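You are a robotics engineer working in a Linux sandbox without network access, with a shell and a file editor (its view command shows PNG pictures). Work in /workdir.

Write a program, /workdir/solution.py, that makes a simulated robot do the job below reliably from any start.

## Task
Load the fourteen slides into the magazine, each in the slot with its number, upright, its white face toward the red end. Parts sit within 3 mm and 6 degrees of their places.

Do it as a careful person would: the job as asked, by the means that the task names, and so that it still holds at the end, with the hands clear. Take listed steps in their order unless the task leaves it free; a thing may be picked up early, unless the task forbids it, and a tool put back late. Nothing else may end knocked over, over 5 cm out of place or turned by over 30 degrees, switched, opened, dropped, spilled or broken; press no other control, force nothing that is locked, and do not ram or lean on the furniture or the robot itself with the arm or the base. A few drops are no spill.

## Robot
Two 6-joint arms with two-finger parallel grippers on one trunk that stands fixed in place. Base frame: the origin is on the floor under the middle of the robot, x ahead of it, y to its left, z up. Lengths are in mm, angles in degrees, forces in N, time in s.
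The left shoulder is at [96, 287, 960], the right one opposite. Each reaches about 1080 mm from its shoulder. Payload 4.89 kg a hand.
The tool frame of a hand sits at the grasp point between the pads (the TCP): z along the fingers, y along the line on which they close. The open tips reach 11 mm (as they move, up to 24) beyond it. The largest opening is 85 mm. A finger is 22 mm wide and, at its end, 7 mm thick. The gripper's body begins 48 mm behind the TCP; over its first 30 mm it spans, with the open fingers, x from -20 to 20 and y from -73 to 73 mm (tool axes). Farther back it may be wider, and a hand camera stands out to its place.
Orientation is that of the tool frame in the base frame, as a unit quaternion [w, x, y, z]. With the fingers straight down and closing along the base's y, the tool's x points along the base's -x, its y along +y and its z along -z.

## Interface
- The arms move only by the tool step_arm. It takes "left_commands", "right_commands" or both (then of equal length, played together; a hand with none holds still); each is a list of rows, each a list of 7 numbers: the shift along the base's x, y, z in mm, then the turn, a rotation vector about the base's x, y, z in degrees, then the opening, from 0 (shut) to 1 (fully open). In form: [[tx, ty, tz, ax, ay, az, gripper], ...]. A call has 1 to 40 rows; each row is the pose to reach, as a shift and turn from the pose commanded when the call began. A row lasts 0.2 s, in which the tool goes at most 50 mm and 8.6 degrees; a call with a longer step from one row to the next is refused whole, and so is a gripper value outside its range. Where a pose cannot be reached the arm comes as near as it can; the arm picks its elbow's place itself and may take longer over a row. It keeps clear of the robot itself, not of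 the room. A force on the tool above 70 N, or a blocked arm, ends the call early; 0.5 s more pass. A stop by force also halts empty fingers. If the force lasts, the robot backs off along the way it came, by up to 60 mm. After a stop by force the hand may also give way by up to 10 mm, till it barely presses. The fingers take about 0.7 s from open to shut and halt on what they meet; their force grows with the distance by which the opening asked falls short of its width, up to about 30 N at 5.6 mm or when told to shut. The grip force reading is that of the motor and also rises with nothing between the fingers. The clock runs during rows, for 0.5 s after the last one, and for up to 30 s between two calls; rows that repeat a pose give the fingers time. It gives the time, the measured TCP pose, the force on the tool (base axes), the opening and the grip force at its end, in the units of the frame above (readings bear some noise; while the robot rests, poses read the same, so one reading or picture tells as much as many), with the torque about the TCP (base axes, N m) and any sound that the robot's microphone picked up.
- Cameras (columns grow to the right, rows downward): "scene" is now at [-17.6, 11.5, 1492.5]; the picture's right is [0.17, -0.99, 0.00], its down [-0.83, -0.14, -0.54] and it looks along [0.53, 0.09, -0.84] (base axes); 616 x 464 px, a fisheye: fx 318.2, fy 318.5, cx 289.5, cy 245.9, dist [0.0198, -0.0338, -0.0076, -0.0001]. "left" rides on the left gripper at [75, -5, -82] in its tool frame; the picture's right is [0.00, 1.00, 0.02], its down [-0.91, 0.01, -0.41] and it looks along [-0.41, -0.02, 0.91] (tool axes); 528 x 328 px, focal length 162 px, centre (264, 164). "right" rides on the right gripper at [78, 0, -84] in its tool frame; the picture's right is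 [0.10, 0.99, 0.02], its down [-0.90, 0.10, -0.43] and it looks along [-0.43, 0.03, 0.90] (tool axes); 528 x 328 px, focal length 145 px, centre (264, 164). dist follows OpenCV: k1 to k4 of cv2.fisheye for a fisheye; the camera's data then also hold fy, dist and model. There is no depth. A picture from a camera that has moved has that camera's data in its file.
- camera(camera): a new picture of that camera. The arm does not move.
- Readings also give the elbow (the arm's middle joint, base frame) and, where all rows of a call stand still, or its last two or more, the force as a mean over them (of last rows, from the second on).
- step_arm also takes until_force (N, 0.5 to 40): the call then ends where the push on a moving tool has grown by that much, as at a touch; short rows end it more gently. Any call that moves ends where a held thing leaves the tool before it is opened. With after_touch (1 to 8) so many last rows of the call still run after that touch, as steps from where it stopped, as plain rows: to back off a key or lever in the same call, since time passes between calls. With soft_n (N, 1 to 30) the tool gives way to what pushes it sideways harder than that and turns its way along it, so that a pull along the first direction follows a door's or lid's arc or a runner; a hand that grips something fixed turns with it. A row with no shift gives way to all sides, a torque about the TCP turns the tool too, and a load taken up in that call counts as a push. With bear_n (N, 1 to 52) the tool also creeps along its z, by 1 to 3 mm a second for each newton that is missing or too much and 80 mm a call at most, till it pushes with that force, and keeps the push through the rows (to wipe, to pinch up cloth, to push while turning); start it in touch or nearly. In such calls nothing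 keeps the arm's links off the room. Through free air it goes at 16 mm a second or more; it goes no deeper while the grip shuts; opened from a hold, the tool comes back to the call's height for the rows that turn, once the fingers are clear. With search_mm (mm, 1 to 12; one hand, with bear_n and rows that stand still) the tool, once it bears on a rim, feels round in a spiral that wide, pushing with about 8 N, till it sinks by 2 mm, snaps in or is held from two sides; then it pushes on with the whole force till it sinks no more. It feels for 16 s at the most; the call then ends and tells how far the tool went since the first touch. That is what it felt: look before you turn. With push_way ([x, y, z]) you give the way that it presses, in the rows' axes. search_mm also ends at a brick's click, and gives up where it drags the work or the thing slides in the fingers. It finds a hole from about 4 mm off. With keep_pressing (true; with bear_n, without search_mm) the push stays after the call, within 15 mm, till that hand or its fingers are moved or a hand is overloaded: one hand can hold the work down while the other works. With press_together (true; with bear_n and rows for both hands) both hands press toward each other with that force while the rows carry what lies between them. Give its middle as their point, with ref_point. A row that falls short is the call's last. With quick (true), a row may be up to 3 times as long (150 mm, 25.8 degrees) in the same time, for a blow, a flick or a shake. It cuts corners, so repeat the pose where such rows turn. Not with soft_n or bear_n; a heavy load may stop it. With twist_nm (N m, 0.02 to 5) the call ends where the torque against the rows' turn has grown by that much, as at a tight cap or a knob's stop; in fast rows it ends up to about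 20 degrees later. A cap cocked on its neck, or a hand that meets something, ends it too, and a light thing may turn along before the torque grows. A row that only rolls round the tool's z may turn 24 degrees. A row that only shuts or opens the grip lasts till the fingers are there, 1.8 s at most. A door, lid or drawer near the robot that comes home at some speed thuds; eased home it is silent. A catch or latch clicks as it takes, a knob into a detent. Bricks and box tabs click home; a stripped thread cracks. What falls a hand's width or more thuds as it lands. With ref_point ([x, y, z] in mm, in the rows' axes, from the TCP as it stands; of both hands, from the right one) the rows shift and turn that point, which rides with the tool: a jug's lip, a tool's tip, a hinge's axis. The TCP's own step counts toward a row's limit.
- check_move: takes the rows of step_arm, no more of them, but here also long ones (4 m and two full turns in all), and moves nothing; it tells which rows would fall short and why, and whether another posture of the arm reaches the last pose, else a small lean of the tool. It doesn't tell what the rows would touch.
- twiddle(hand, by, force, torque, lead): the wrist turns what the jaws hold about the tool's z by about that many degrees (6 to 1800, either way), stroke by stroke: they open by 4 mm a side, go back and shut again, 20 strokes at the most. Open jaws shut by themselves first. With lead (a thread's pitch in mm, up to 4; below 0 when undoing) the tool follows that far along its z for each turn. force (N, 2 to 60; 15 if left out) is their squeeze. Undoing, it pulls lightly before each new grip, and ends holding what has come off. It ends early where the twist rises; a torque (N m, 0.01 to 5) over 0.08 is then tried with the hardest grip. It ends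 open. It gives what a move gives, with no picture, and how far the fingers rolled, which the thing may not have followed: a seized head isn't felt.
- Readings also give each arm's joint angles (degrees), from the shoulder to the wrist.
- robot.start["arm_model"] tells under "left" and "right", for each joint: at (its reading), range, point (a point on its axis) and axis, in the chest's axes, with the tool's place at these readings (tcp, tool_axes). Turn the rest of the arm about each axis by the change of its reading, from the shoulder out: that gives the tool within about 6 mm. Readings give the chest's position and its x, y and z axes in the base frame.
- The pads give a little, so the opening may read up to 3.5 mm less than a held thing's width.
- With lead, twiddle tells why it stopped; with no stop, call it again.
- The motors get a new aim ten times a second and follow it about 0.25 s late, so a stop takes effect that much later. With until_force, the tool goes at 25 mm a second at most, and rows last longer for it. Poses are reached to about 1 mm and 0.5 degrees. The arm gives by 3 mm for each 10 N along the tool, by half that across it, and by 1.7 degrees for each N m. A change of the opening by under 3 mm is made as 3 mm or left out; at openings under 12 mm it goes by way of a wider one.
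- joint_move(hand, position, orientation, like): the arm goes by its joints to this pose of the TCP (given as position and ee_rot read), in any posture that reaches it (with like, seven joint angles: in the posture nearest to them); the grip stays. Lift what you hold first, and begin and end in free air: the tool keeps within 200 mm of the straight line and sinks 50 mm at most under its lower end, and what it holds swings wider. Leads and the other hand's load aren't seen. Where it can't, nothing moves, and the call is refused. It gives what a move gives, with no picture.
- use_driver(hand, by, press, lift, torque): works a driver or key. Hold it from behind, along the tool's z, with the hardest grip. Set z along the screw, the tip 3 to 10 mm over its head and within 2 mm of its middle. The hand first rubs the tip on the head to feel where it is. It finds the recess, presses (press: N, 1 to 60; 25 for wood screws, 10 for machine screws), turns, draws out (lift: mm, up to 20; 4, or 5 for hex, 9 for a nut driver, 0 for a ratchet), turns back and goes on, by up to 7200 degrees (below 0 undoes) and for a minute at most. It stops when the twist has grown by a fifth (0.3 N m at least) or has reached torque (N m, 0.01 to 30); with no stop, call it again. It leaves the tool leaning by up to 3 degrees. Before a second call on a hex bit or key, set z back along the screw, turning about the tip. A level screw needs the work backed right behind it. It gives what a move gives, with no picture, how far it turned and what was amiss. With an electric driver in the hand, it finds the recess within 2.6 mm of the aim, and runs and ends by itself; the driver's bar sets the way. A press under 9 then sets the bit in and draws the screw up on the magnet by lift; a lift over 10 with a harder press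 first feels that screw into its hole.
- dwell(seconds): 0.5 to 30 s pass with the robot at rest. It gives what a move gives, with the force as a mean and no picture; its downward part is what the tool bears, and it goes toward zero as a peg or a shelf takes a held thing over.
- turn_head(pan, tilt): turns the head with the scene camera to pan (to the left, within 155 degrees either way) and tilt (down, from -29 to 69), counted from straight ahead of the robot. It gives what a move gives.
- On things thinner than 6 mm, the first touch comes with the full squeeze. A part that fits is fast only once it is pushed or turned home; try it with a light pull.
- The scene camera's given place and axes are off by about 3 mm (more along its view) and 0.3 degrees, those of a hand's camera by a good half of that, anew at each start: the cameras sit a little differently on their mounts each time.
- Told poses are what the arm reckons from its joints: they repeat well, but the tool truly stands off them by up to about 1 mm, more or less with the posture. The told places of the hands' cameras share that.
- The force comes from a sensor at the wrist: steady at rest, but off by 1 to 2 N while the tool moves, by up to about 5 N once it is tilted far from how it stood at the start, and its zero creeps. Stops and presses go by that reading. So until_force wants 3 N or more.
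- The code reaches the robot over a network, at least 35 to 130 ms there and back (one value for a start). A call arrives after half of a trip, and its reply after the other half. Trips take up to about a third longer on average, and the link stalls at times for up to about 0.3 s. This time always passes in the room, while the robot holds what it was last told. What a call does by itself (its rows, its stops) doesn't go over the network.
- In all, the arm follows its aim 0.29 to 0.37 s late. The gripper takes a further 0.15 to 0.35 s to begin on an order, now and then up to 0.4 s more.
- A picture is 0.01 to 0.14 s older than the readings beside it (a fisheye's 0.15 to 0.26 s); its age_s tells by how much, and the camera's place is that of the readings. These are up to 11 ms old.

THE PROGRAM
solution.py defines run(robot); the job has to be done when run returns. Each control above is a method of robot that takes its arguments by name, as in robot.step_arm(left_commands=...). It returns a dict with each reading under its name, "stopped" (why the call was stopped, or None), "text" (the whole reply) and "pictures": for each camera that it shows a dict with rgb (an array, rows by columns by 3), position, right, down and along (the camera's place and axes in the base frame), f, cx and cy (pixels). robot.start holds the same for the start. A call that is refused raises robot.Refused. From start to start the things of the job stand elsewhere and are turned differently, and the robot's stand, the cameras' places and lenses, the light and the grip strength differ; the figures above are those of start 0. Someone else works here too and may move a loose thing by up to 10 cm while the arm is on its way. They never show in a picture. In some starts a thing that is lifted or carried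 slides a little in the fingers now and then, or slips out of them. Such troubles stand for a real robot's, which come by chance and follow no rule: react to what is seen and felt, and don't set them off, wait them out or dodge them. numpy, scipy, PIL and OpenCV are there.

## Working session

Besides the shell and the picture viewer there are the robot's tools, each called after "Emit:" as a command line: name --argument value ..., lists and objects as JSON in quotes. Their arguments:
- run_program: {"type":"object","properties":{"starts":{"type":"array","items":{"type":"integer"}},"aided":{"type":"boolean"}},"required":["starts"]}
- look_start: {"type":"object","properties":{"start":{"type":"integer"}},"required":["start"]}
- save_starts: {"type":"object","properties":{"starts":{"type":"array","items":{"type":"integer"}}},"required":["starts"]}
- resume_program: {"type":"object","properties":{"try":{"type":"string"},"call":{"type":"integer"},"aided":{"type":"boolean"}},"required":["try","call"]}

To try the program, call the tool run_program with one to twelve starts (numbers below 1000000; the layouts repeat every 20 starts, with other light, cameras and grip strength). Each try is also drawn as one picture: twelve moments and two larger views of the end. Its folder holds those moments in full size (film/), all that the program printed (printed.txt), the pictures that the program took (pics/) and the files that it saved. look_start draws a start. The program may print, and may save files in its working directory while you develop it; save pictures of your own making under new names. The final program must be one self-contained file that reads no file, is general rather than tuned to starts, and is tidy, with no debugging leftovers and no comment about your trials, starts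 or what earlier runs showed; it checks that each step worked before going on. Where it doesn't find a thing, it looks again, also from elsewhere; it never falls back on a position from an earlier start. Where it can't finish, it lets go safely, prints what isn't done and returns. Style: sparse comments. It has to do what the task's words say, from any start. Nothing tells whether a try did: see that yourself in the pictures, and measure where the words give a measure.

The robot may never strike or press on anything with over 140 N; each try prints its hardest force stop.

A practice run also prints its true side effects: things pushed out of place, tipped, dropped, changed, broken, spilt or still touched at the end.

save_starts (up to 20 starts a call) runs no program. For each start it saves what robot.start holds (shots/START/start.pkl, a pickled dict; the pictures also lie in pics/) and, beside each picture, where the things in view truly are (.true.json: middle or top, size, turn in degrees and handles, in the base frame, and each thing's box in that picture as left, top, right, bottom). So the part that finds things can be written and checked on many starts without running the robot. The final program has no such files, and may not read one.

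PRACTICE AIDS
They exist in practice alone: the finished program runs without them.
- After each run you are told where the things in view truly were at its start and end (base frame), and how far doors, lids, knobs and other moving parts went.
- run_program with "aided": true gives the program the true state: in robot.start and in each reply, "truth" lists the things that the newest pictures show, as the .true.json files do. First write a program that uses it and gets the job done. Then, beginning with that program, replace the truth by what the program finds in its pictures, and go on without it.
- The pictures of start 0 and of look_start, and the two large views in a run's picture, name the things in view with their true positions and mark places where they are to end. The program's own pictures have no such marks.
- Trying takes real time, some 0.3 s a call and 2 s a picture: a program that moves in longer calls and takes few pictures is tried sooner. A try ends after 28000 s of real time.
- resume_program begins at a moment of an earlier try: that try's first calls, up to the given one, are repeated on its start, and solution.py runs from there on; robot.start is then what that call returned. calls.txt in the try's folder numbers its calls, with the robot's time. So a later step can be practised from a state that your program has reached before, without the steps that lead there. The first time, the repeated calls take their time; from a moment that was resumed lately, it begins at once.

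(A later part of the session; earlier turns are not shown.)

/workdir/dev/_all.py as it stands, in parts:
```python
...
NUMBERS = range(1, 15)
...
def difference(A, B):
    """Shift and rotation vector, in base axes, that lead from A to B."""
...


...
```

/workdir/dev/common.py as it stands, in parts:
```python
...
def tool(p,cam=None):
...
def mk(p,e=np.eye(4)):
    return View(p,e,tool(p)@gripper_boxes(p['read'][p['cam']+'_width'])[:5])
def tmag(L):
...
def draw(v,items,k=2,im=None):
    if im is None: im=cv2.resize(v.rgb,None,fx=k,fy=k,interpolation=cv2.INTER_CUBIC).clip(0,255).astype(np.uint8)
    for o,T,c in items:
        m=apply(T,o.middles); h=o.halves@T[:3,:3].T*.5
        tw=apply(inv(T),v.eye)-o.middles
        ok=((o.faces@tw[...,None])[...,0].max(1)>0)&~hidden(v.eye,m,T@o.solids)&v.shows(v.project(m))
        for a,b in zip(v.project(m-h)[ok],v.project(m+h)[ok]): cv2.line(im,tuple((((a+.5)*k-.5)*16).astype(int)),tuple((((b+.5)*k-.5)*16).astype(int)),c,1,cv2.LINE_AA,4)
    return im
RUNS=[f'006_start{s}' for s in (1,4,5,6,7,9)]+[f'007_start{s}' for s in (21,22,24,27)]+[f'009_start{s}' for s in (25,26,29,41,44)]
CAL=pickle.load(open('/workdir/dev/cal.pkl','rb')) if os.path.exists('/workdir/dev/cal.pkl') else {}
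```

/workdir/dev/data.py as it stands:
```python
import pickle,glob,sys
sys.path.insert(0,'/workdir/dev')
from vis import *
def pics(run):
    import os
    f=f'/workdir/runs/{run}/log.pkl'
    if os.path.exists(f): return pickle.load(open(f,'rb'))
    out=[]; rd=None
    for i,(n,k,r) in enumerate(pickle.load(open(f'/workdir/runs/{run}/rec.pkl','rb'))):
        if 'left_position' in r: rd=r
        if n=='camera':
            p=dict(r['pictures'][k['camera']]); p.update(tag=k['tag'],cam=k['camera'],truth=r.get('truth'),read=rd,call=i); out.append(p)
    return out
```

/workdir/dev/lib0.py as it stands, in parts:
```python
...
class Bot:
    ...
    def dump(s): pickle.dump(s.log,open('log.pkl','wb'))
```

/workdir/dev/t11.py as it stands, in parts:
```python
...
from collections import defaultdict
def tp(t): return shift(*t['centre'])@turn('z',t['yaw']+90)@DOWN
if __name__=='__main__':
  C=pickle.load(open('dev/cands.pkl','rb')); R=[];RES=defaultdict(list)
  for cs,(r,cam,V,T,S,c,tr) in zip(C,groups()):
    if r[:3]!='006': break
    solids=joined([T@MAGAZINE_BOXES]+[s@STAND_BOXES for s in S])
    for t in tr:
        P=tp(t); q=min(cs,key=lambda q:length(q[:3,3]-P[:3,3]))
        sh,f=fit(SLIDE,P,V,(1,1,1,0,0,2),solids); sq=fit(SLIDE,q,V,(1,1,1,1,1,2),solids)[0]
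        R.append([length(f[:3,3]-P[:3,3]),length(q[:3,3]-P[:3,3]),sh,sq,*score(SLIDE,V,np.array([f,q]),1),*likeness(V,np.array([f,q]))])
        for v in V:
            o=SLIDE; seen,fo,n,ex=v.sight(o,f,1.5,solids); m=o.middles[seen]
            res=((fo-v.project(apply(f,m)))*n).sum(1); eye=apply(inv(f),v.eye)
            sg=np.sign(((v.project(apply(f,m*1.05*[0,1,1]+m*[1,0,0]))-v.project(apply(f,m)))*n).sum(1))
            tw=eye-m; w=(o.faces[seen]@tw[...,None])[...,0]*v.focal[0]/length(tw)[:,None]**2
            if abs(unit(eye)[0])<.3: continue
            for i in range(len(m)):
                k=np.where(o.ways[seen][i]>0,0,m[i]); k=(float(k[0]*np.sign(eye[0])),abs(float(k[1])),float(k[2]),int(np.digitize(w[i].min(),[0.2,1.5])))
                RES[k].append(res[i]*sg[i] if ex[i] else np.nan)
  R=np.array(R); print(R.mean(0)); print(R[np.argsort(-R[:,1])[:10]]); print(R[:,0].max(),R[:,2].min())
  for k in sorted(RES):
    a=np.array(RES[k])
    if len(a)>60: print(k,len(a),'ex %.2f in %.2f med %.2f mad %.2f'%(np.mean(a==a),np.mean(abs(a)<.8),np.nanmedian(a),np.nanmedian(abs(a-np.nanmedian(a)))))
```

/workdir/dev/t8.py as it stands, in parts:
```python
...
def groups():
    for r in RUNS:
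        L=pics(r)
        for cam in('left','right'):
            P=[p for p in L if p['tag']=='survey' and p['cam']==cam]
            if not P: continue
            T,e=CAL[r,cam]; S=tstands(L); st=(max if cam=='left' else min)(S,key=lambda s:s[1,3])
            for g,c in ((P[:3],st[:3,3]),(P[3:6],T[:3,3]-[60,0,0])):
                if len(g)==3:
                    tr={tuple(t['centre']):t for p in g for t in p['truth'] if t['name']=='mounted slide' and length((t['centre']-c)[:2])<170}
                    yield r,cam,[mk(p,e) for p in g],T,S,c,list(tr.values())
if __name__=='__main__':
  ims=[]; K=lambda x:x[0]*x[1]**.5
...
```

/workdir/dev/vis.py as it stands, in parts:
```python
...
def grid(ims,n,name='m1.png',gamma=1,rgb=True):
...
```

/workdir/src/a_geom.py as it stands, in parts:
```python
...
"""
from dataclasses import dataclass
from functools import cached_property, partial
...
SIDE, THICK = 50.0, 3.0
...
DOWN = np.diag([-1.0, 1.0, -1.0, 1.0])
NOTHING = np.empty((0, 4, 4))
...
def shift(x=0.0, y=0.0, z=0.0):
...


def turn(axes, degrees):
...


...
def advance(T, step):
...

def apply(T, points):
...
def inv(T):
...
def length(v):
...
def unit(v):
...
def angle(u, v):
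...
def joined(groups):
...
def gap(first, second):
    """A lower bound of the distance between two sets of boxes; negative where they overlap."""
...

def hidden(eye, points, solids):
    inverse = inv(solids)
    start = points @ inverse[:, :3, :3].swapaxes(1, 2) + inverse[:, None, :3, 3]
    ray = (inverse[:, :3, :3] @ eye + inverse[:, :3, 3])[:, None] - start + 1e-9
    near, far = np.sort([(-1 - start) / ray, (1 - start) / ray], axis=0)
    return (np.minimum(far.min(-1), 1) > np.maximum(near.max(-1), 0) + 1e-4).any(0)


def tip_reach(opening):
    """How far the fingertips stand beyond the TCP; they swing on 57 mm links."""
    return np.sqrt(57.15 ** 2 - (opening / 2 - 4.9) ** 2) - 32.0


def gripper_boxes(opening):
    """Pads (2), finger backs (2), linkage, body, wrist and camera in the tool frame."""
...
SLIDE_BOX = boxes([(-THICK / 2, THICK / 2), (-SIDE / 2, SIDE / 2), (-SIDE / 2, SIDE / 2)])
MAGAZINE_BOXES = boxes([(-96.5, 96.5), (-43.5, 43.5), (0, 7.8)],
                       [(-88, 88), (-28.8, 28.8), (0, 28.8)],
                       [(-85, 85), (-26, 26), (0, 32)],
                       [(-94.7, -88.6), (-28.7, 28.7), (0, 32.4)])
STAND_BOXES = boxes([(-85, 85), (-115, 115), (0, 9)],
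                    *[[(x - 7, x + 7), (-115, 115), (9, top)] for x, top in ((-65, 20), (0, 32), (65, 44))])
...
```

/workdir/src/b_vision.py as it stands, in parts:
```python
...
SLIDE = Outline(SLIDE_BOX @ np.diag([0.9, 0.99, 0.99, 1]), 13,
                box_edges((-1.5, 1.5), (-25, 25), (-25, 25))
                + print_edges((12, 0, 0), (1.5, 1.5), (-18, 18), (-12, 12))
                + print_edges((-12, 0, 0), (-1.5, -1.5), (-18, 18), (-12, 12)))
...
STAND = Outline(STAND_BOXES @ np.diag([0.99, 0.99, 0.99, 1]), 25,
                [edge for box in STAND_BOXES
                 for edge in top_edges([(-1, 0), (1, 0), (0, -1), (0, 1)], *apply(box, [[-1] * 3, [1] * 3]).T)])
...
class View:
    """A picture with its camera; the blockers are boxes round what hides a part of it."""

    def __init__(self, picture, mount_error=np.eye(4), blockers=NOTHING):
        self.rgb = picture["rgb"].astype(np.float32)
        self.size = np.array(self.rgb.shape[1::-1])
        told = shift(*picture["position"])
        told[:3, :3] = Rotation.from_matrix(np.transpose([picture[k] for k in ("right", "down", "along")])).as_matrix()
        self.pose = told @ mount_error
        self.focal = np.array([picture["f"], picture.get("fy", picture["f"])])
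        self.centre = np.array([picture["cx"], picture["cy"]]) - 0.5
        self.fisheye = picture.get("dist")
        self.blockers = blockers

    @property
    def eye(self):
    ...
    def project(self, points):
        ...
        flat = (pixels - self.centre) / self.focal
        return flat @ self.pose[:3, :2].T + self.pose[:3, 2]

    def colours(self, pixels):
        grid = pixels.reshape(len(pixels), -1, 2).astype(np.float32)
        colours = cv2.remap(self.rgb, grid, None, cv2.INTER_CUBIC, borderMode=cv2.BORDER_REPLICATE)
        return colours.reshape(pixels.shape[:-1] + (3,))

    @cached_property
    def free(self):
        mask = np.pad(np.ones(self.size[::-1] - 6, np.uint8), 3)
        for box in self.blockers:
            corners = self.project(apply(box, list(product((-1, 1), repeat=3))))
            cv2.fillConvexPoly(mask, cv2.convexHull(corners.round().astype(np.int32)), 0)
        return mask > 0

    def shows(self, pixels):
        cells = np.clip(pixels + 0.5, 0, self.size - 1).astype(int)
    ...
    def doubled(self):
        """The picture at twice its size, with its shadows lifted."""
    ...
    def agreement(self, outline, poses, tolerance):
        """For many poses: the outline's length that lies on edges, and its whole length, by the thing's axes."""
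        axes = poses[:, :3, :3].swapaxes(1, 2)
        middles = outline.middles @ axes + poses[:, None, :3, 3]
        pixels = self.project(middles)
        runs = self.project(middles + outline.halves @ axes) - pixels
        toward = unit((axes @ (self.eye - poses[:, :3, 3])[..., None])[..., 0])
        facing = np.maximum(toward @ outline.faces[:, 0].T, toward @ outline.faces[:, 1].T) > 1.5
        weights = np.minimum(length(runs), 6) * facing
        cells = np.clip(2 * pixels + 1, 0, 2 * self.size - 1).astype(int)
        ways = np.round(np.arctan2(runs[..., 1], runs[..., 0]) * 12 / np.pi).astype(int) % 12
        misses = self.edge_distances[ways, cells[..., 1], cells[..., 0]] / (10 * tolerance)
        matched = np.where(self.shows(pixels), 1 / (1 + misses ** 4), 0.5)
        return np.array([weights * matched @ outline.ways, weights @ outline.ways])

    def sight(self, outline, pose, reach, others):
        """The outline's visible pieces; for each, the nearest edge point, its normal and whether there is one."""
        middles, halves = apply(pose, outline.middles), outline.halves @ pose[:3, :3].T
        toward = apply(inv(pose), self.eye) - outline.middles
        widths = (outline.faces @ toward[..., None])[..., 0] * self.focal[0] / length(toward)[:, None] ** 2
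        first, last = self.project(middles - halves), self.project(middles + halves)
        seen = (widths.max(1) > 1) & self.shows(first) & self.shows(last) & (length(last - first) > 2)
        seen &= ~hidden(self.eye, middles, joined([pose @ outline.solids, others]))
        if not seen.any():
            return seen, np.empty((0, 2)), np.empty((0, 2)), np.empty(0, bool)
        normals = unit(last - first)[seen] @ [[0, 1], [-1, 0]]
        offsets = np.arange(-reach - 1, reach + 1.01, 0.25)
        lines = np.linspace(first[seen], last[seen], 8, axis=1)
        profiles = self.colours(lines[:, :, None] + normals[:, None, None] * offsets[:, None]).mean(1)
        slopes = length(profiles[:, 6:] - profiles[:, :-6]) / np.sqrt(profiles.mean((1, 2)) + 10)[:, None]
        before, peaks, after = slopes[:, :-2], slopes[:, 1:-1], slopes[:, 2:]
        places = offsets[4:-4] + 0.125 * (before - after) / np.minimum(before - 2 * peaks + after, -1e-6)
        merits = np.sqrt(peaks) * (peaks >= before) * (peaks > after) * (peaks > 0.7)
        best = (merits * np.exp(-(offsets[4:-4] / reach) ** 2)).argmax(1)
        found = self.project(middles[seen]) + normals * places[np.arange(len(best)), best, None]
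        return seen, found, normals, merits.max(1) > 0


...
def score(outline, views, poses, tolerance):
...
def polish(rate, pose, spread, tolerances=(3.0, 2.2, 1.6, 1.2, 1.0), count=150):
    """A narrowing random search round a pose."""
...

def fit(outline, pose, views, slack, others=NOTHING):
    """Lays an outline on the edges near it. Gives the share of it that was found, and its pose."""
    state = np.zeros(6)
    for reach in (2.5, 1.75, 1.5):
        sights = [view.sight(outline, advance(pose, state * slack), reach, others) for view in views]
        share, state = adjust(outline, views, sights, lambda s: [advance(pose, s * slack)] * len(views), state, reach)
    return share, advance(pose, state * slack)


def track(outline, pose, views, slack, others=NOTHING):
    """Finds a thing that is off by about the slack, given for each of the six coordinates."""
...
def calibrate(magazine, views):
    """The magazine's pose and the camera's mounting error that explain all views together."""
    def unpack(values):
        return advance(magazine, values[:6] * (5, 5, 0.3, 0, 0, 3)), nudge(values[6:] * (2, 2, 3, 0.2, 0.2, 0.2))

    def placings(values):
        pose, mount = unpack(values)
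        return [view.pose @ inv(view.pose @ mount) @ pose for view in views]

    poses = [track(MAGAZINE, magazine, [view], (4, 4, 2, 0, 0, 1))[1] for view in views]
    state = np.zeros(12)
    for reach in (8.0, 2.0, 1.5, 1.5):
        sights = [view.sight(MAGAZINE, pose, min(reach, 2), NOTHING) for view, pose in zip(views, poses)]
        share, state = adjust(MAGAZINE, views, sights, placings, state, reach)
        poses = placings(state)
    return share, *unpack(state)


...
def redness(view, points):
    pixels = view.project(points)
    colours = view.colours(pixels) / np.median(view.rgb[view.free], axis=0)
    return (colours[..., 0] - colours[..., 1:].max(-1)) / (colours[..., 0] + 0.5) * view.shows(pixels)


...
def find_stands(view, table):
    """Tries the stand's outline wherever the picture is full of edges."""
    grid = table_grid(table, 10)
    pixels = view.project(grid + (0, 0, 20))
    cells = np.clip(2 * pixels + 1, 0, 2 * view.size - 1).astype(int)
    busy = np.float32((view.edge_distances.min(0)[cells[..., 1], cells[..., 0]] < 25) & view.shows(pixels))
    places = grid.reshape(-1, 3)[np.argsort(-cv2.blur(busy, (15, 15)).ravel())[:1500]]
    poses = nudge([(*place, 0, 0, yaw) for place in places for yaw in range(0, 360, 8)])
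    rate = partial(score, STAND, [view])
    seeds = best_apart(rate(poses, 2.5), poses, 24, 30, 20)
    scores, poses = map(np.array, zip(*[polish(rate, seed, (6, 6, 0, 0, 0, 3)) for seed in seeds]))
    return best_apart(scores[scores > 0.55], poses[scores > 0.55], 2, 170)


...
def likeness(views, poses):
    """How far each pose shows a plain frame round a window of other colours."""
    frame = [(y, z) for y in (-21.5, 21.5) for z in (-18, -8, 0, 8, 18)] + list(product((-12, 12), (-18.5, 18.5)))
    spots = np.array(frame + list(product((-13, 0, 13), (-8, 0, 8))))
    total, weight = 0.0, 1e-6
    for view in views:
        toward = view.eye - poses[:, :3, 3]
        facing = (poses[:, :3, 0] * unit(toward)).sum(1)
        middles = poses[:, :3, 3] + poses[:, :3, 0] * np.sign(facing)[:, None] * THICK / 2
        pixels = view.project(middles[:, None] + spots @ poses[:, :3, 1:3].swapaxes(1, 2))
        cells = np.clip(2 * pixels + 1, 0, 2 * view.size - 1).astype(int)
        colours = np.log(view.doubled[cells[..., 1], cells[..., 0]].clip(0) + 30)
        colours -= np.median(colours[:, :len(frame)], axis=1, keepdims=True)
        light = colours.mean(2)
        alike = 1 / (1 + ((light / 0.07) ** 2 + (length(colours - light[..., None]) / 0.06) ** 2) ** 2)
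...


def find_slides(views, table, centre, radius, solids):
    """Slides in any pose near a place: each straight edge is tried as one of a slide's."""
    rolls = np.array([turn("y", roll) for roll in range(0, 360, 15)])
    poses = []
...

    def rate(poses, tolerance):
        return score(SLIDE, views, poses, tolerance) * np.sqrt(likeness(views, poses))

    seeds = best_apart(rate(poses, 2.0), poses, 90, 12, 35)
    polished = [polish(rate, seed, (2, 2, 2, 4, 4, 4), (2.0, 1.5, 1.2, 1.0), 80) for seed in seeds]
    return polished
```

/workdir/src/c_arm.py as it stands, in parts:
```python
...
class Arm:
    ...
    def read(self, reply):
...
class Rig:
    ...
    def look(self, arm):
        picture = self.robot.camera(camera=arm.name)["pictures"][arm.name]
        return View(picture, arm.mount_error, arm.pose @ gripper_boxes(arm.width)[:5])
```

```bash
cd /workdir && python - <<'E'
s=open('src/a_geom.py').read()
a=s.index("def hidden("); b=s.index("def tip_reach")
s=s[:a]+'''def first_hit(eye, rays, solids):
    """At which multiple of each ray it enters a box."""
    hits = np.full(len(rays), np.inf)
    for inverse in inv(solids):
        start, pace = apply(inverse, eye)[:, None], 1 / (inverse[:3, :3] @ rays.T + 1e-12)
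        near, far = (-start * pace - abs(pace)).max(0), (-start * pace + abs(pace)).min(0)
        hits = np.where(far > np.maximum(near, 0), np.minimum(hits, near), hits)
    return hits


'''+s[b:]
open('src/a_geom.py','w').write(s)
s=open('src/b_vision.py').read()
a=s.index("    @cached_property\n    def free"); b=s.index("    @cached_property\n    def doubled")
s=s[:a]+'''    def among(self, solids):
        """This view, knowing that these boxes hide what lies behind them."""
        view = copy(self)
        view.depth = self.depth.copy()
        for box in solids:
            corners = self.project(apply(box, list(product((-1, 1), repeat=3))))
            (left, top), (right, bottom) = np.clip([corners.min(0), corners.max(0) + 1], 0, self.size).astype(int)
            part = view.depth[top:bottom, left:right]
            rays = self.rays(np.mgrid[top:bottom, left:right][::-1].reshape(2, -1).T)
            np.minimum(part, first_hit(self.eye, rays, box[None]).reshape(part.shape), out=part)
        return view

    def shows(self, points):
        cells = np.clip(self.project(points) + 0.5, 0, self.size - 1).astype(int)
        return (points - self.eye) @ self.pose[:3, 2] < self.depth[cells[..., 1], cells[..., 0]] + 1.5

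'''+s[b:]
s=s.replace('''    """A picture with its camera; the blockers are boxes round what hides a part of it."""''','''    """A picture with its camera."""''').replace(", blockers=NOTHING):","):").replace("        self.blockers = blockers\n","        self.depth = np.pad(np.full(self.size[::-1] - 6, np.inf), 3, constant_values=-np.inf)\n")
s=s.replace('''        weights = np.minimum(length(runs), 6) * facing
''','''        shown = self.shows(middles)
        weights = np.minimum(length(runs), 6) * facing * np.where(shown, 1, 0.3)
''').replace("np.where(self.shows(pixels), 1 / (1 + misses ** 4), 0.5)","np.where(shown, 1 / (1 + misses ** 4), 0.5)")
s=s.replace("def sight(self, outline, pose, reach, others)","def sight(self, outline, pose, reach)")
s=s.replace('''        seen = (widths.max(1) > 1) & self.shows(first) & self.shows(last) & (length(last - first) > 2)
        seen &= ~hidden(self.eye, middles, joined([pose @ outline.solids, others]))
''','''        seen = (widths.max(1) > 1) & self.shows(middles - halves) & self.shows(middles + halves)
        seen &= (length(last - first) > 2) & (first_hit(self.eye, middles - self.eye, pose @ outline.solids) > 1)
''')
s=s.replace(", others=NOTHING","").replace(", others)",")").replace("min(reach, 2), NOTHING)","min(reach, 2))")
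s=s.replace('''    pixels = view.project(points)
    colours = view.colours(pixels) / np.median(view.rgb[view.free], axis=0)''','''    colours = view.colours(view.project(points)) / (np.median(view.rgb, axis=(0, 1)) + 1)''').replace("+ 0.5) * view.shows(pixels)","+ 0.5) * view.shows(points)").replace("< 25) & view.shows(pixels))","< 25) & view.shows(grid))")
a=s.index("    total, weight = 0.0, 1e-6"); b=s.index("def find_slides(")
s=s[:a]+'''    parts = np.eye(2)[np.int8(np.arange(len(spots)) >= len(frame))]
    agreed = shown = 0.0
    for view in views:
        facing = (poses[:, :3, 0] * unit(view.eye - poses[:, :3, 3])).sum(1, keepdims=True)
        middles = poses[:, :3, 3] + poses[:, :3, 0] * np.sign(facing) * THICK / 2
        points = middles[:, None] + spots @ poses[:, :3, 1:3].swapaxes(1, 2)
        cells = np.clip(2 * view.project(points) + 1, 0, 2 * view.size - 1).astype(int)
        colours = np.log(view.doubled[cells[..., 1], cells[..., 0]].clip(0) + 30)
        visible = view.shows(points)
        ranked = np.sort(np.where(visible[..., None], colours, 9)[:, :len(frame)], axis=1)
        colours -= ranked[np.arange(len(poses)), visible[:, :len(frame)].sum(1) // 2, None]
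        light = colours.mean(2)
        alike = 1 / (1 + ((light / 0.06) ** 2 + (length(colours - light[..., None]) / 0.05) ** 2) ** 2)
        weights = visible * np.clip(4 * abs(facing) - 0.6, 0, 1)
        agreed += weights * np.where(parts[:, 0], alike, 1 - alike) @ parts
        shown += weights @ parts
    return (agreed / np.maximum(shown, 0.45 * len(views) * parts.sum(0))).prod(1)


'''+s[b:]
s=s.replace('''    rolls = np.array([turn("y"''','''    views = [view.among(solids) for view in views]
    rolls = np.array([turn("y"''')
s=s.replace('''    polished = [polish(rate, seed, (2, 2, 2, 4, 4, 4), (2.0, 1.5, 1.2, 1.0), 80) for seed in seeds]
    return polished
''','''    polished = [polish(rate, seed, (2, 2, 2, 4, 4, 4), (2.0, 1.5, 1.2, 1.0), 80) for seed in seeds]
    polished.sort(key=itemgetter(0), reverse=True)
    found = []
    for rating, pose in sorted((refine_slide(pose, views) for _, pose in polished[:36]), key=itemgetter(0))[::-1]:
        others = joined(other @ SLIDE_BOX for _, other in found)
        if all(length((pose - other)[:3, 3]) > 8 for _, other in found) and rating > 0.4:
            rating = slide_rating(views, pose[None], 1.0)[0]
            if rating > 0.4 and length((pose[:3, 3] - centre)[:2]) < radius and (not found or gap(pose @ SLIDE_BOX, others) > -2):
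                found.append((rating, pose))
                views = [view.among(pose @ SLIDE_BOX) for view in views]
    return found
''').replace('''
    def rate(poses, tolerance):
        return score(SLIDE, views, poses, tolerance) * np.sqrt(likeness(views, poses))

''','''    rate = partial(slide_rating, views)
''')
s=s.replace('''def find_slides(''','''def slide_rating(views, poses, tolerance):
    return score(SLIDE, views, poses, tolerance) * np.sqrt(likeness(views, poses))


def levelled(pose):
    """The pose turned so that the axis nearest to the vertical is vertical."""
    axis = pose[:3, abs(pose[2, :3]).argmax()]
    plumb = (0, 0, np.sign(axis[2]))
    return advance(pose, [0, 0, 0, *unit(np.cross(axis, plumb)) * angle(axis, plumb)])


def refine_slide(pose, views):
    """The slide's rating and exact pose. One that seems about upright or flat is taken to be so."""
    results = [(1.0, fit(SLIDE, pose, views, (2, 2, 2, 4, 4, 4))[1])]
    if abs(pose[2, :3]).max() > 0.93:
        start = polish(partial(slide_rating, views), levelled(pose), (2, 2, 2, 0, 0, 3), (1.5, 1.2, 1.0), 80)[1]
        results.append((1.06, fit(SLIDE, start, views, (2, 2, 2, 0, 0, 3))[1]))
    return max(((bonus * slide_rating(views, pose[None], 1.0)[0], pose) for bonus, pose in results), key=itemgetter(0))


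def find_slides(''')
open('src/b_vision.py','w').write(s)
s=open('src/a_geom.py').read()
s=s.replace("from dataclasses","from copy import copy\nfrom dataclasses")
open('src/a_geom.py','w').write(s)
s=open('src/c_arm.py').read()
s=s.replace("View(picture, arm.mount_error, arm.pose @ gripper_boxes(arm.width)[:5])","View(picture, arm.mount_error).among(arm.pose @ gripper_boxes(arm.width)[:5])")
open('src/c_arm.py','w').write(s)
s=open('dev/common.py').read()
s=s.replace("View(p,e,tool(p)","View(p,e).among(tool(p)").replace("~hidden(v.eye,m,T@o.solids)&v.shows(v.project(m))","(first_hit(v.eye,m-v.eye,T@o.solids)>1)&v.shows(m)")
open('dev/common.py','w').write(s)
s=open('dev/t8.py').read()
s=s[:s.index("if __name__")]+'''def tp(t): return shift(*t['centre'])@turn('z',t['yaw']+90)@DOWN
def crops(V,q,text):
    ims=[]
    for v in V:
        im=np.pad(draw(v,[(SLIDE,q,(0,255,0))],2),((300,300),(300,300),(0,0))); x,y=np.clip((v.project(q[:3,3])*2).astype(int),-200,[1200,800])+300; ims.append(im[y-55:y+55,x-64:x+64])
    im=np.hstack(ims); cv2.putText(im,text,(0,12),0,.45,(255,255,0)); return im
if __name__=='__main__':
  ims=[]
  for r,cam,V,T,S,c,tr in groups():
    t=time.time(); S=[track(STAND,s,V,(1,1,0,0,0,.5))[1] for s in S]
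    seated=[t for t in tr if abs(t['centre'][2]-T[2,3]-36)<2 and abs(apply(inv(T),t['centre'])[1])<3 and abs(apply(inv(T),t['centre'])[0])<85]; tr=[t for t in tr if t not in seated]
    solids=joined([T@MAGAZINE_BOXES]+[s@STAND_BOXES for s in S]+[tp(t)@SLIDE_BOX for t in seated])
    F=find_slides(V,T[2,3],c,175,solids); t=time.time()-t
    good=[]; used=set()
    for x in tr:
        d,i=min([(length(q[:3,3]-x['centre']),i) for i,(s,q) in enumerate(F)],default=(99,0))
        if d<8: used.add(i); good.append((F[i][0],d))
        else: good.append((0,0)); ims.append(crops(V,tp(x),'miss '+r[9:]+cam[0]))
        if 2.5<d<8: ims.append(crops(V,F[i][1],'off %s%s %.2f %.1f'%(r[9:],cam[0],F[i][0],d)))
    bad=[F[i] for i in range(len(F)) if i not in used]
    ims+=[crops(V,q,'false %s%s %.2f'%(r[9:],cam[0],s)) for s,q in bad]
    print(r[4:],cam[0],round(t,1),' '.join('%d/%.1f'%(a*100,b) for a,b in sorted(good)),'|',' '.join('%d'%(a*100) for a,b in bad),flush=True)
  grid(ims[:40],4,gamma=.75)
'''
open('dev/t8.py','w').write(s)
E
python dev/t8.py
```

```text
start1 l 3.8 76/1.5 77/1.7 78/1.0 79/1.0 84/1.2 85/1.1 86/1.1 | 
start1 r 3.7 60/3.3 64/1.6 64/1.8 66/1.2 68/1.5 71/1.7 77/1.3 | 
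start4 l 3.9 72/1.5 76/1.8 80/1.8 80/1.6 82/2.3 86/0.8 89/0.2 | 
start4 r 3.7 59/3.3 62/2.2 66/2.2 67/1.3 76/1.3 79/1.3 80/1.9 | 
start5 l 3.4 57/2.7 58/0.4 64/1.5 67/2.6 73/0.6 74/2.7 78/0.3 | 
start5 r 3.6 61/0.7 62/0.7 67/1.4 78/1.4 81/1.0 82/1.2 85/0.9 | 
start6 l 3.9 60/1.1 61/3.4 65/1.2 69/1.2 71/0.9 79/1.4 83/1.2 | 
start6 r 4.2 62/2.0 65/1.4 73/1.5 77/0.7 83/1.3 84/1.4 84/1.0 | 
start7 l 3.6 63/1.4 66/2.6 67/2.2 69/1.0 71/1.7 77/1.2 81/1.5 | 
start7 r 3.5 64/0.4 69/1.6 72/1.4 78/0.8 82/0.8 83/0.5 89/1.6 | 
start9 l 3.4 50/1.0 58/1.3 61/1.2 65/2.2 68/1.7 87/1.0 90/0.5 | 
start9 r 4.4 81/2.5 81/0.6 81/0.7 83/0.7 84/2.7 88/0.9 94/0.3 | 79
start25 l 2.9 0/0.0 77/2.1 81/0.9 84/1.3 | 43 41 41
start25 l 3.0  | 49 47 41 43
start25 r 3.2 52/1.4 82/0.8 91/0.6 | 
start25 r 3.1  | 49 45 42
start26 l 3.1 66/0.6 | 
start26 l 3.7 0/0.0 84/1.1 86/0.9 | 46 43 41
start26 r 3.0 75/1.2 86/1.5 | 
start26 r 3.5 0/0.0 70/1.3 76/2.1 79/1.3 86/1.3 | 48 40
start41 l 2.9 72/1.8 77/1.7 81/0.8 | 
start41 l 3.4 94/1.1 | 71 47 43 43 40 40
start41 r 2.7 58/1.8 | 
start41 r 3.6 92/0.8 | 74 67 65 41
start44 l 3.5 78/0.8 79/0.6 | 45 42
start44 l 3.5 0/0.0 62/1.2 80/0.9 86/0.9 | 75 42
```

View /workdir/m1.png

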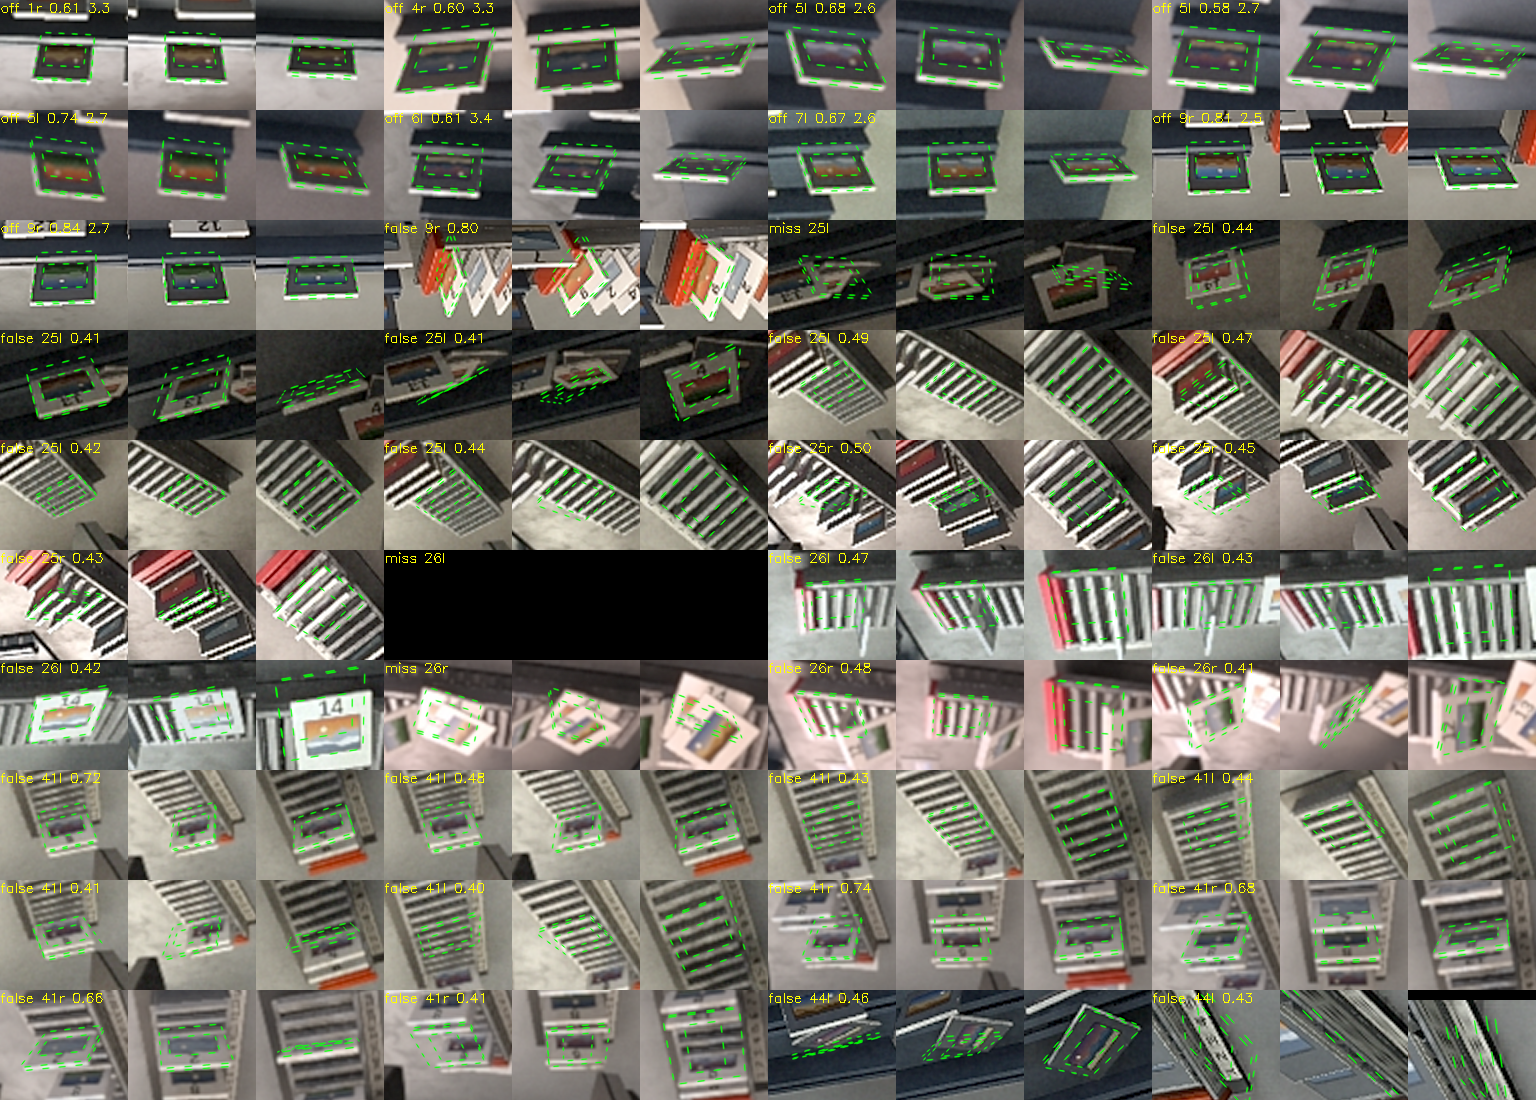

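```bash
cd /workdir && cat > dev/t12.py <<'E'
from common import *
out=[]
for r in [f'009_start{s}' for s in (25,26,29,41,44)]:
    for p in pics(r):
        if p['tag']!='show': continue
        o='left' if p['cam']=='right' else 'right'; A=tool(p,o)
        v=mk(p,CAL[r,p['cam']][1]).among(A@gripper_boxes(50.5)[:5])
        s,q=track(SLIDE,A@shift(z=36.5),[v],(2,2,2,2,2,2))
        Z,Y=np.mgrid[-26:-10:.125,-12:12:.125]+.0625
        im=v.colours(v.project(apply(q,np.dstack([Y*0+1.5,-Y,Z]))))
        out.append((r,p['cam'],s,im))
pickle.dump(out,open('dev/bands.pkl','wb'))
ims=[]
for i,(r,c,s,im) in enumerate(out):
    im=(im/np.percentile(im,80)*220).clip(0,255).astype(np.uint8); cv2.putText(im,'%d %.2f'%(i,s),(0,124),0,.45,(0,255,0)); ims.append(im)
grid(ims,8)
E
python dev/t12.py
```

```text
(no output)
```

View /workdir/m1.png

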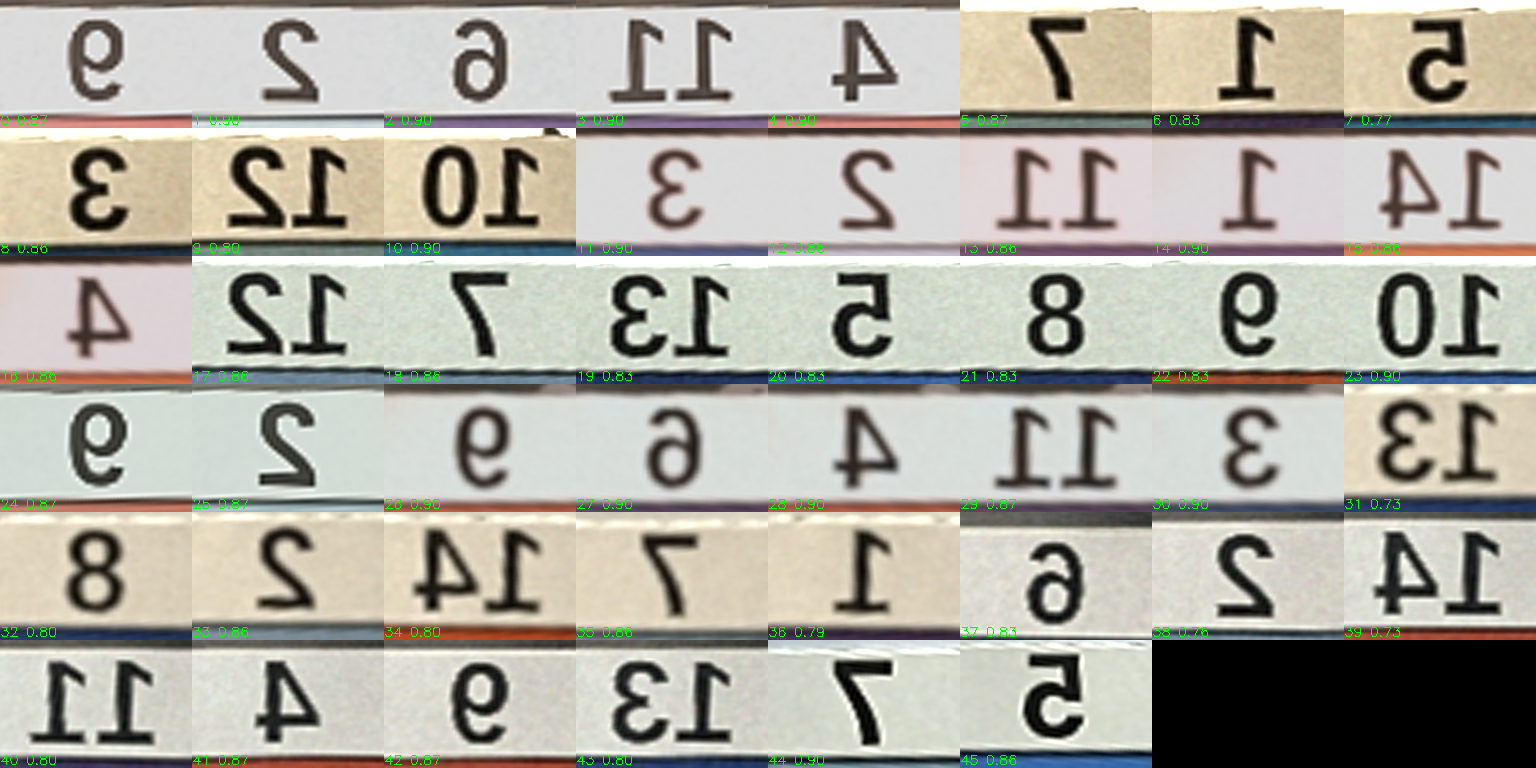

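```bash
cd /workdir && cat > dev/t13.py <<'E'
from common import *
lab=[9,2,6,11,4,7,1,5,3,12,10,3,2,11,1,14,4,12,7,13,5,8,9,10,9,2,9,6,4,11,3,13,8,2,14,7,1,6,2,14,11,4,9,13,7,5]
B=pickle.load(open('dev/bands.pkl','rb')); G={d:[] for d in range(10)}
for n,(r,c,s,im) in zip(lab,B):
    g=im[:,::-1].mean(2); hi=np.percentile(g[30:95],75); lo=np.percentile(g[30:95,40:150],1.5); g=((hi-g)/(hi-lo)).astype(np.float32)
    if hi>245: continue
    for d,x in ([(n,96)] if n<10 else [(1,96-33.3),(n-10,96+33.3)]): G[d].append((cv2.getRectSubPix(g,(90,128),(x-.5,63.5)),r,c,n))
font=[];ims=[]
for d in range(10):
    ref=G[d][0][0][16:104,13:77]; offs=[]
    for g,*_ in G[d]:
        _,_,_,l=cv2.minMaxLoc(cv2.matchTemplate(g,ref,cv2.TM_CCOEFF_NORMED)); offs.append(l)
    offs=np.array(offs,float); print(d,[(n,int(o[0]-13)) for (_,_,_,n),o in zip(G[d],offs)])
    offs[:,0]+=13-np.median(offs[:,0])
    m=np.mean([cv2.getRectSubPix(g[0],(64,96),(o[0]+31.5,o[1]+43.5)) for g,o in zip(G[d],offs)],0)
    rows=np.where((m[3:-3].max(1)>.5))[0]+3; cz=(rows[0]+rows[-1])/2; print('  h',rows[-1]-rows[0]+1,'zc',(np.median(offs[:,1])-4+cz+.5)/8-26)
    m=cv2.getRectSubPix(m,(64,80),(31.5,cz)); b=cv2.resize(m,(16,20),interpolation=cv2.INTER_AREA)>.5
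    font.append(np.packbits(b).tobytes().hex()); ims.append(np.vstack([m*255,np.kron(b,np.ones((4,4)))*255]))
print(font); pickle.dump(font,open('dev/font.pkl','wb')); grid(ims,10)
E
python dev/t13.py
```

```text
0 [(10, 0), (10, 4)]
  h 82 zc -18.625
1 [(1, 0), (12, 1), (10, 0), (12, 1), (13, 2), (10, 0), (13, 3), (14, -1), (1, 0), (14, -1), (11, 3), (11, 3), (13, 1)]
  h 81 zc -18.5625
2 [(12, 0), (12, 2), (2, 3), (2, 4), (2, 5)]
  h 82 zc -18.625
3 [(3, 0), (13, 3), (3, -1), (13, 4), (13, 1)]
  h 82 zc -18.25
4 [(4, 0), (14, 3), (14, 3), (4, 3)]
  h 81 zc -18.375
5 [(5, 0), (5, -1), (5, 0)]
  h 83 zc -18.5625
6 [(6, 0)]
  h 74 zc -17.5
7 [(7, 0), (7, 3), (7, 4), (7, 3)]
  h 83 zc -18.375
8 [(8, 0), (8, 1)]
  h 82 zc -18.625
9 [(9, 0), (9, -1), (9, -2), (9, 1)]
  h 81 zc -18.25
['0fe01ff03ff83838783c783c781c781c701c701c701c701c701c781c783c383c38383ef81ff00fe0', '03c007e01fe03fc031e021e001e001e001e001e001e001e001e001e001e001e001e01ffe3ffe3ffe', '07f01ff83ffc3c3c381e001e001e003c003c007801f003e007c00f801e003c003c007ffe7ffe7ffe', '0fe01ff83ff8783c703c003c003c003800f003e003f000f8003c001c001c701c783c7ffc3ff80fe0', '007800f801f801f803f8073806380e380c381c38383830387038fffeffff7fff0038003800380038', '3ffe3ffe3efc3c003c003c003c003ff83ffc3ffe3c1e000f000f000f000f781e7c1e3ffe1ffc0ff0', '000007f00ff81e7c3c1c38003800780030e03bf87ffc7c3c781e781e381e381e381e1c1c1ffc0ff8', '7ffe7ffe7ffe001e001c003c0038007000f000e001e001c003c003c0078007800780078007800700', '0ff01ff83e7c3c1c381c381c381c3c3c1ff80ff01ff83c3c381e780e780e781e381e3c3c1ff80ff0', '0fe01ff03ef87838783c701c701c701c781c783c3ffc1ffc0f1c001c001c003c38383ef81ff00fe0']
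```

View /workdir/m1.png

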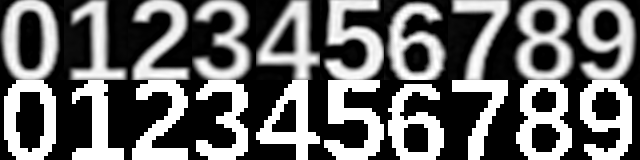

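```bash
cd /workdir && python - <<'E'
import pickle,numpy as np
f=pickle.load(open('dev/font.pkl','rb'))
g=[np.unpackbits(np.frombuffer(bytes.fromhex(x),np.uint8)).reshape(20,16) for x in f]
g[6]=g[9][::-1,::-1]; g[5]=np.roll(g[5],-1,1)
f=[np.packbits(b).tobytes().hex() for b in g]
s=open('src/b_vision.py').read()
s=s.replace('''    def among(self''','''    def relative_to(self, frame):
        view = copy(self)
        view.pose = inv(frame) @ self.pose
        return view

    def among(self''')
s+='''# ---------------------------------------------------------------- reading

# The digits 0 to 9 as bitmaps of 16 by 20 cells of half a millimetre.
FONT = (
'''+''.join('    "%s",\n'%x for x in f)+''')


def number_image(number):
    image = np.zeros((24, 44), np.float32)
    for k, digit in enumerate(str(number)):
        glyph = np.unpackbits(np.frombuffer(bytes.fromhex(FONT[int(digit)]), np.uint8)).reshape(20, 16)
        left = 14 + 16.7 * (k - (len(str(number)) - 1) / 2)
        image += cv2.warpAffine(np.float32(glyph), np.float32([[1, 0, left], [0, 1, 2]]), (44, 24))
    return image


def pattern(images):
    """Images as unit vectors, rid of the smooth shading along their rows."""
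    shading = np.linalg.qr(np.vander(np.linspace(-1, 1, images.shape[-1]), 2))[0]
    return unit((images - images @ shading @ shading.T).reshape(-1, images.shape[-2] * images.shape[-1]))


def read_band(view, pose):
    """How well each number correlates with the band above the slide's window."""
    z, y = np.mgrid[-26.25:-10.5:0.25, -12.25:12.5:0.25]
    pixels = view.project(apply(pose, np.dstack([0 * y + THICK / 2, y, z])))
    band = -view.colours(pixels).mean(2)
    cuts = pattern(np.lib.stride_tricks.sliding_window_view(band, (47, 87))[..., ::2, ::2])
    cell = [2 * length(np.diff(pixels, axis=axis)).mean() for axis in (1, 0)]
    return np.max([(cuts @ pattern(np.array([
        cv2.GaussianBlur(number_image(n), (0, 0), blur / cell[0], sigmaY=blur / cell[1], borderType=cv2.BORDER_CONSTANT)
        for n in NUMBERS])).T).max(0) for blur in (0.5, 0.7, 0.95, 1.25)], axis=0)


'''
open('src/b_vision.py','w').write(s)
E
cat > dev/t14.py <<'E'
from t8 import *
ims=[];E=[]
for r in RUNS[:10]:
    for p in pics(r):
        if p['tag'] not in('pre','held'): continue
        A=tool(p); v=mk(p,CAL[r,p['cam']][1]).relative_to(A)
        t=[t for t in p['truth'] if t['name']=='mounted slide' and length(apply(inv(A),t['centre'])-[0,0,36])<12]
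        if not t: continue
        H=inv(A)@tp(t[0]); white=H[0,0]>0
        s,q=track(SLIDE,shift(z=36.5),[v],(2,.3,2,.5,3,.5)); E.append([s,*difference(H if white else H@turn('z',180),q),slide_rating([v],q[None],1)[0]])
        c=read_band(v,q); o=np.argsort(-c); ratio=(1-c[o[1]]**2)/(1-c[o[0]]**2)
        Z,Y=np.mgrid[-30:28:.5,-28:28:.5]; im=v.colours(v.project(apply(q,np.dstack([Y*0+1.5,Y,Z])))); im=(im*200/np.percentile(im,90)).clip(0,255).astype(np.uint8)
        cv2.putText(im,'%d %.2f'%(o[0]+1,c[o[0]]),(0,97),0,.45,(0,255,0));cv2.putText(im,'%d %.2f %s'%(o[1]+1,ratio,r[9:]+p['cam'][0]),(0,112),0,.45,(0,255,0))
        ims.append((white,c[o[0]],ratio,im))
E=np.array(E); print(len(E),E.mean(0),E.std(0),E.min(0),E.max(0),sep='\n')
print('grey',np.sort([c for w,c,_,_ in ims if not w])[-8:]); W=sorted([x for x in ims if x[0]],key=lambda x:x[2]); print('white',np.sort([x[1] for x in W])[:8],len(W),np.percentile([x[2] for x in W],[5,10,25,50]))
grid([x[3] for x in W[:70]],14)
E
python dev/t14.py
```

```text
151
[ 0.84 -0.73  0.07  0.39 -0.   -0.14  0.    0.7 ]
[0.05 1.   0.48 1.36 0.43 2.46 0.38 0.12]
[ 0.7  -3.04 -0.97 -4.24 -1.61 -9.87 -1.4   0.23]
[0.91 2.61 1.25 5.36 1.58 9.36 1.11 0.9 ]
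grey [0.35 0.35 0.35 0.36 0.36 0.38 0.4  0.46]
white [0.4  0.44 0.47 0.47 0.48 0.48 0.51 0.53] 74 [1.02 1.02 1.06 1.13]
```

View /workdir/m1.png

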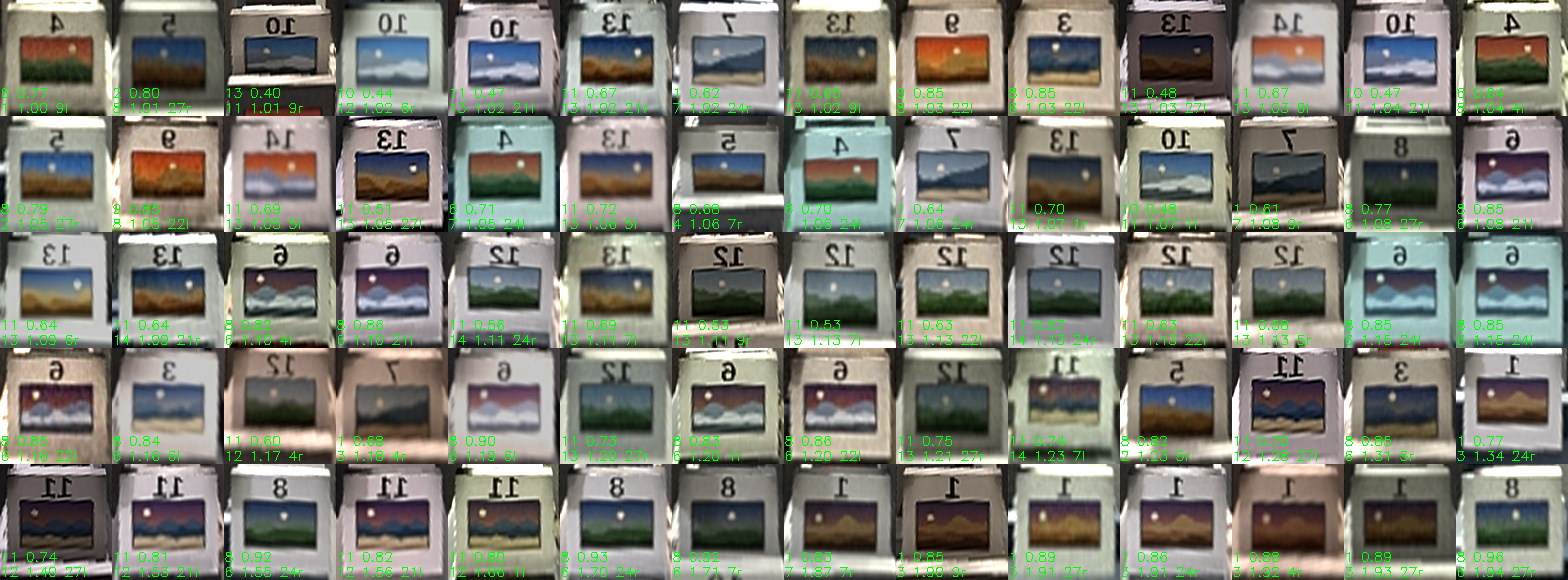

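```bash
cd /workdir && sed -i "s/s,q=track(SLIDE,A@shift(z=36.5),\[v\],(2,2,2,2,2,2))/s,q=fit(SLIDE,polish(partial(slide_rating,[v]),A@shift(z=36.5)@turn('z',180),(1,1,1,1,1,1))[1],[v],(1,1,1,2,2,2))/" dev/t12.py && python dev/t12.py && sed -i 's/if hi>245: continue/if hi>253 and n!=6: continue/; s/^print(font); //' dev/t13.py && python dev/t13.py | tr '\n' ' ' && cp m1.png m2.png && cat > dev/setfont.py <<'E'
import pickle
f=pickle.load(open('dev/font.pkl','rb')); s=open('src/b_vision.py').read()
a=s.index("FONT = (\n")+9; b=s.index(")\n",a)
open('src/b_vision.py','w').write(s[:a]+''.join('    "%s",\n'%x for x in f)+s[b:])
E
python dev/setfont.py; sed -i 's|np.dstack(\[0 \* y + THICK / 2, y, z\])|np.dstack([0 * y + THICK / 2, -y, z])|' src/b_vision.py
sed -i 's/np.dstack(\[Y\*0+1.5,Y,Z\])/np.dstack([Y*0+1.5,-Y,Z])/; s/s,q=track(SLIDE,shift(z=36.5),\[v\],(2,.3,2,.5,3,.5))/s,q=fit(SLIDE,shift(z=36.5),[v],(1,.4,1,.5,2,.5))/' dev/t14.py; python dev/t14.py
```

```text
0 [(10, 0), (10, 1)]   h 77 zc -18.625 1 [(1, 0), (12, -13), (10, -13), (11, -1), (11, -3), (1, -1), (12, -6), (13, -12), (10, -13), (11, -2), (11, -4), (13, -13), (14, -13), (1, -1), (14, -13), (11, -3), (11, -5), (13, -13)]   h 77 zc -18.5 2 [(12, 0), (12, 7), (2, 6), (2, -4), (2, 3)]   h 79 zc -18.5625 3 [(3, 0), (13, 10), (3, -2), (13, 4), (13, 8)]   h 77 zc -18.6875 4 [(4, 0), (4, -1), (14, 4), (14, 9), (4, -2)]   h 76 zc -18.25 5 [(5, 0), (5, 3), (5, -3)]   h 81 zc -18.6875 6 [(6, 0), (6, -2), (6, -3)]   h 78 zc -18.5 7 [(7, 0), (7, 2), (7, -2), (7, 1)]   h 80 zc -18.625 8 [(8, 0), (8, -4)]   h 79 zc -18.5625 9 [(9, 0), (9, 2), (9, 4), (9, 2)]   h 79 zc -18.5625 151
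[ 0.81 -0.36  0.05 -0.    0.01 -0.06 -0.01  0.7 ]
[0.07 0.57 0.5  0.69 0.14 1.05 0.27 0.11]
[ 0.57 -2.19 -1.32 -4.43 -0.27 -4.44 -0.98  0.44]
[0.91 1.1  1.44 1.59 0.31 2.62 0.93 0.89]
grey [0.34 0.35 0.36 0.38 0.38 0.38 0.39 0.47]
white [0.44 0.44 0.48 0.49 0.49 0.51 0.51 0.54] 74 [1.01 1.01 1.03 1.06]
```

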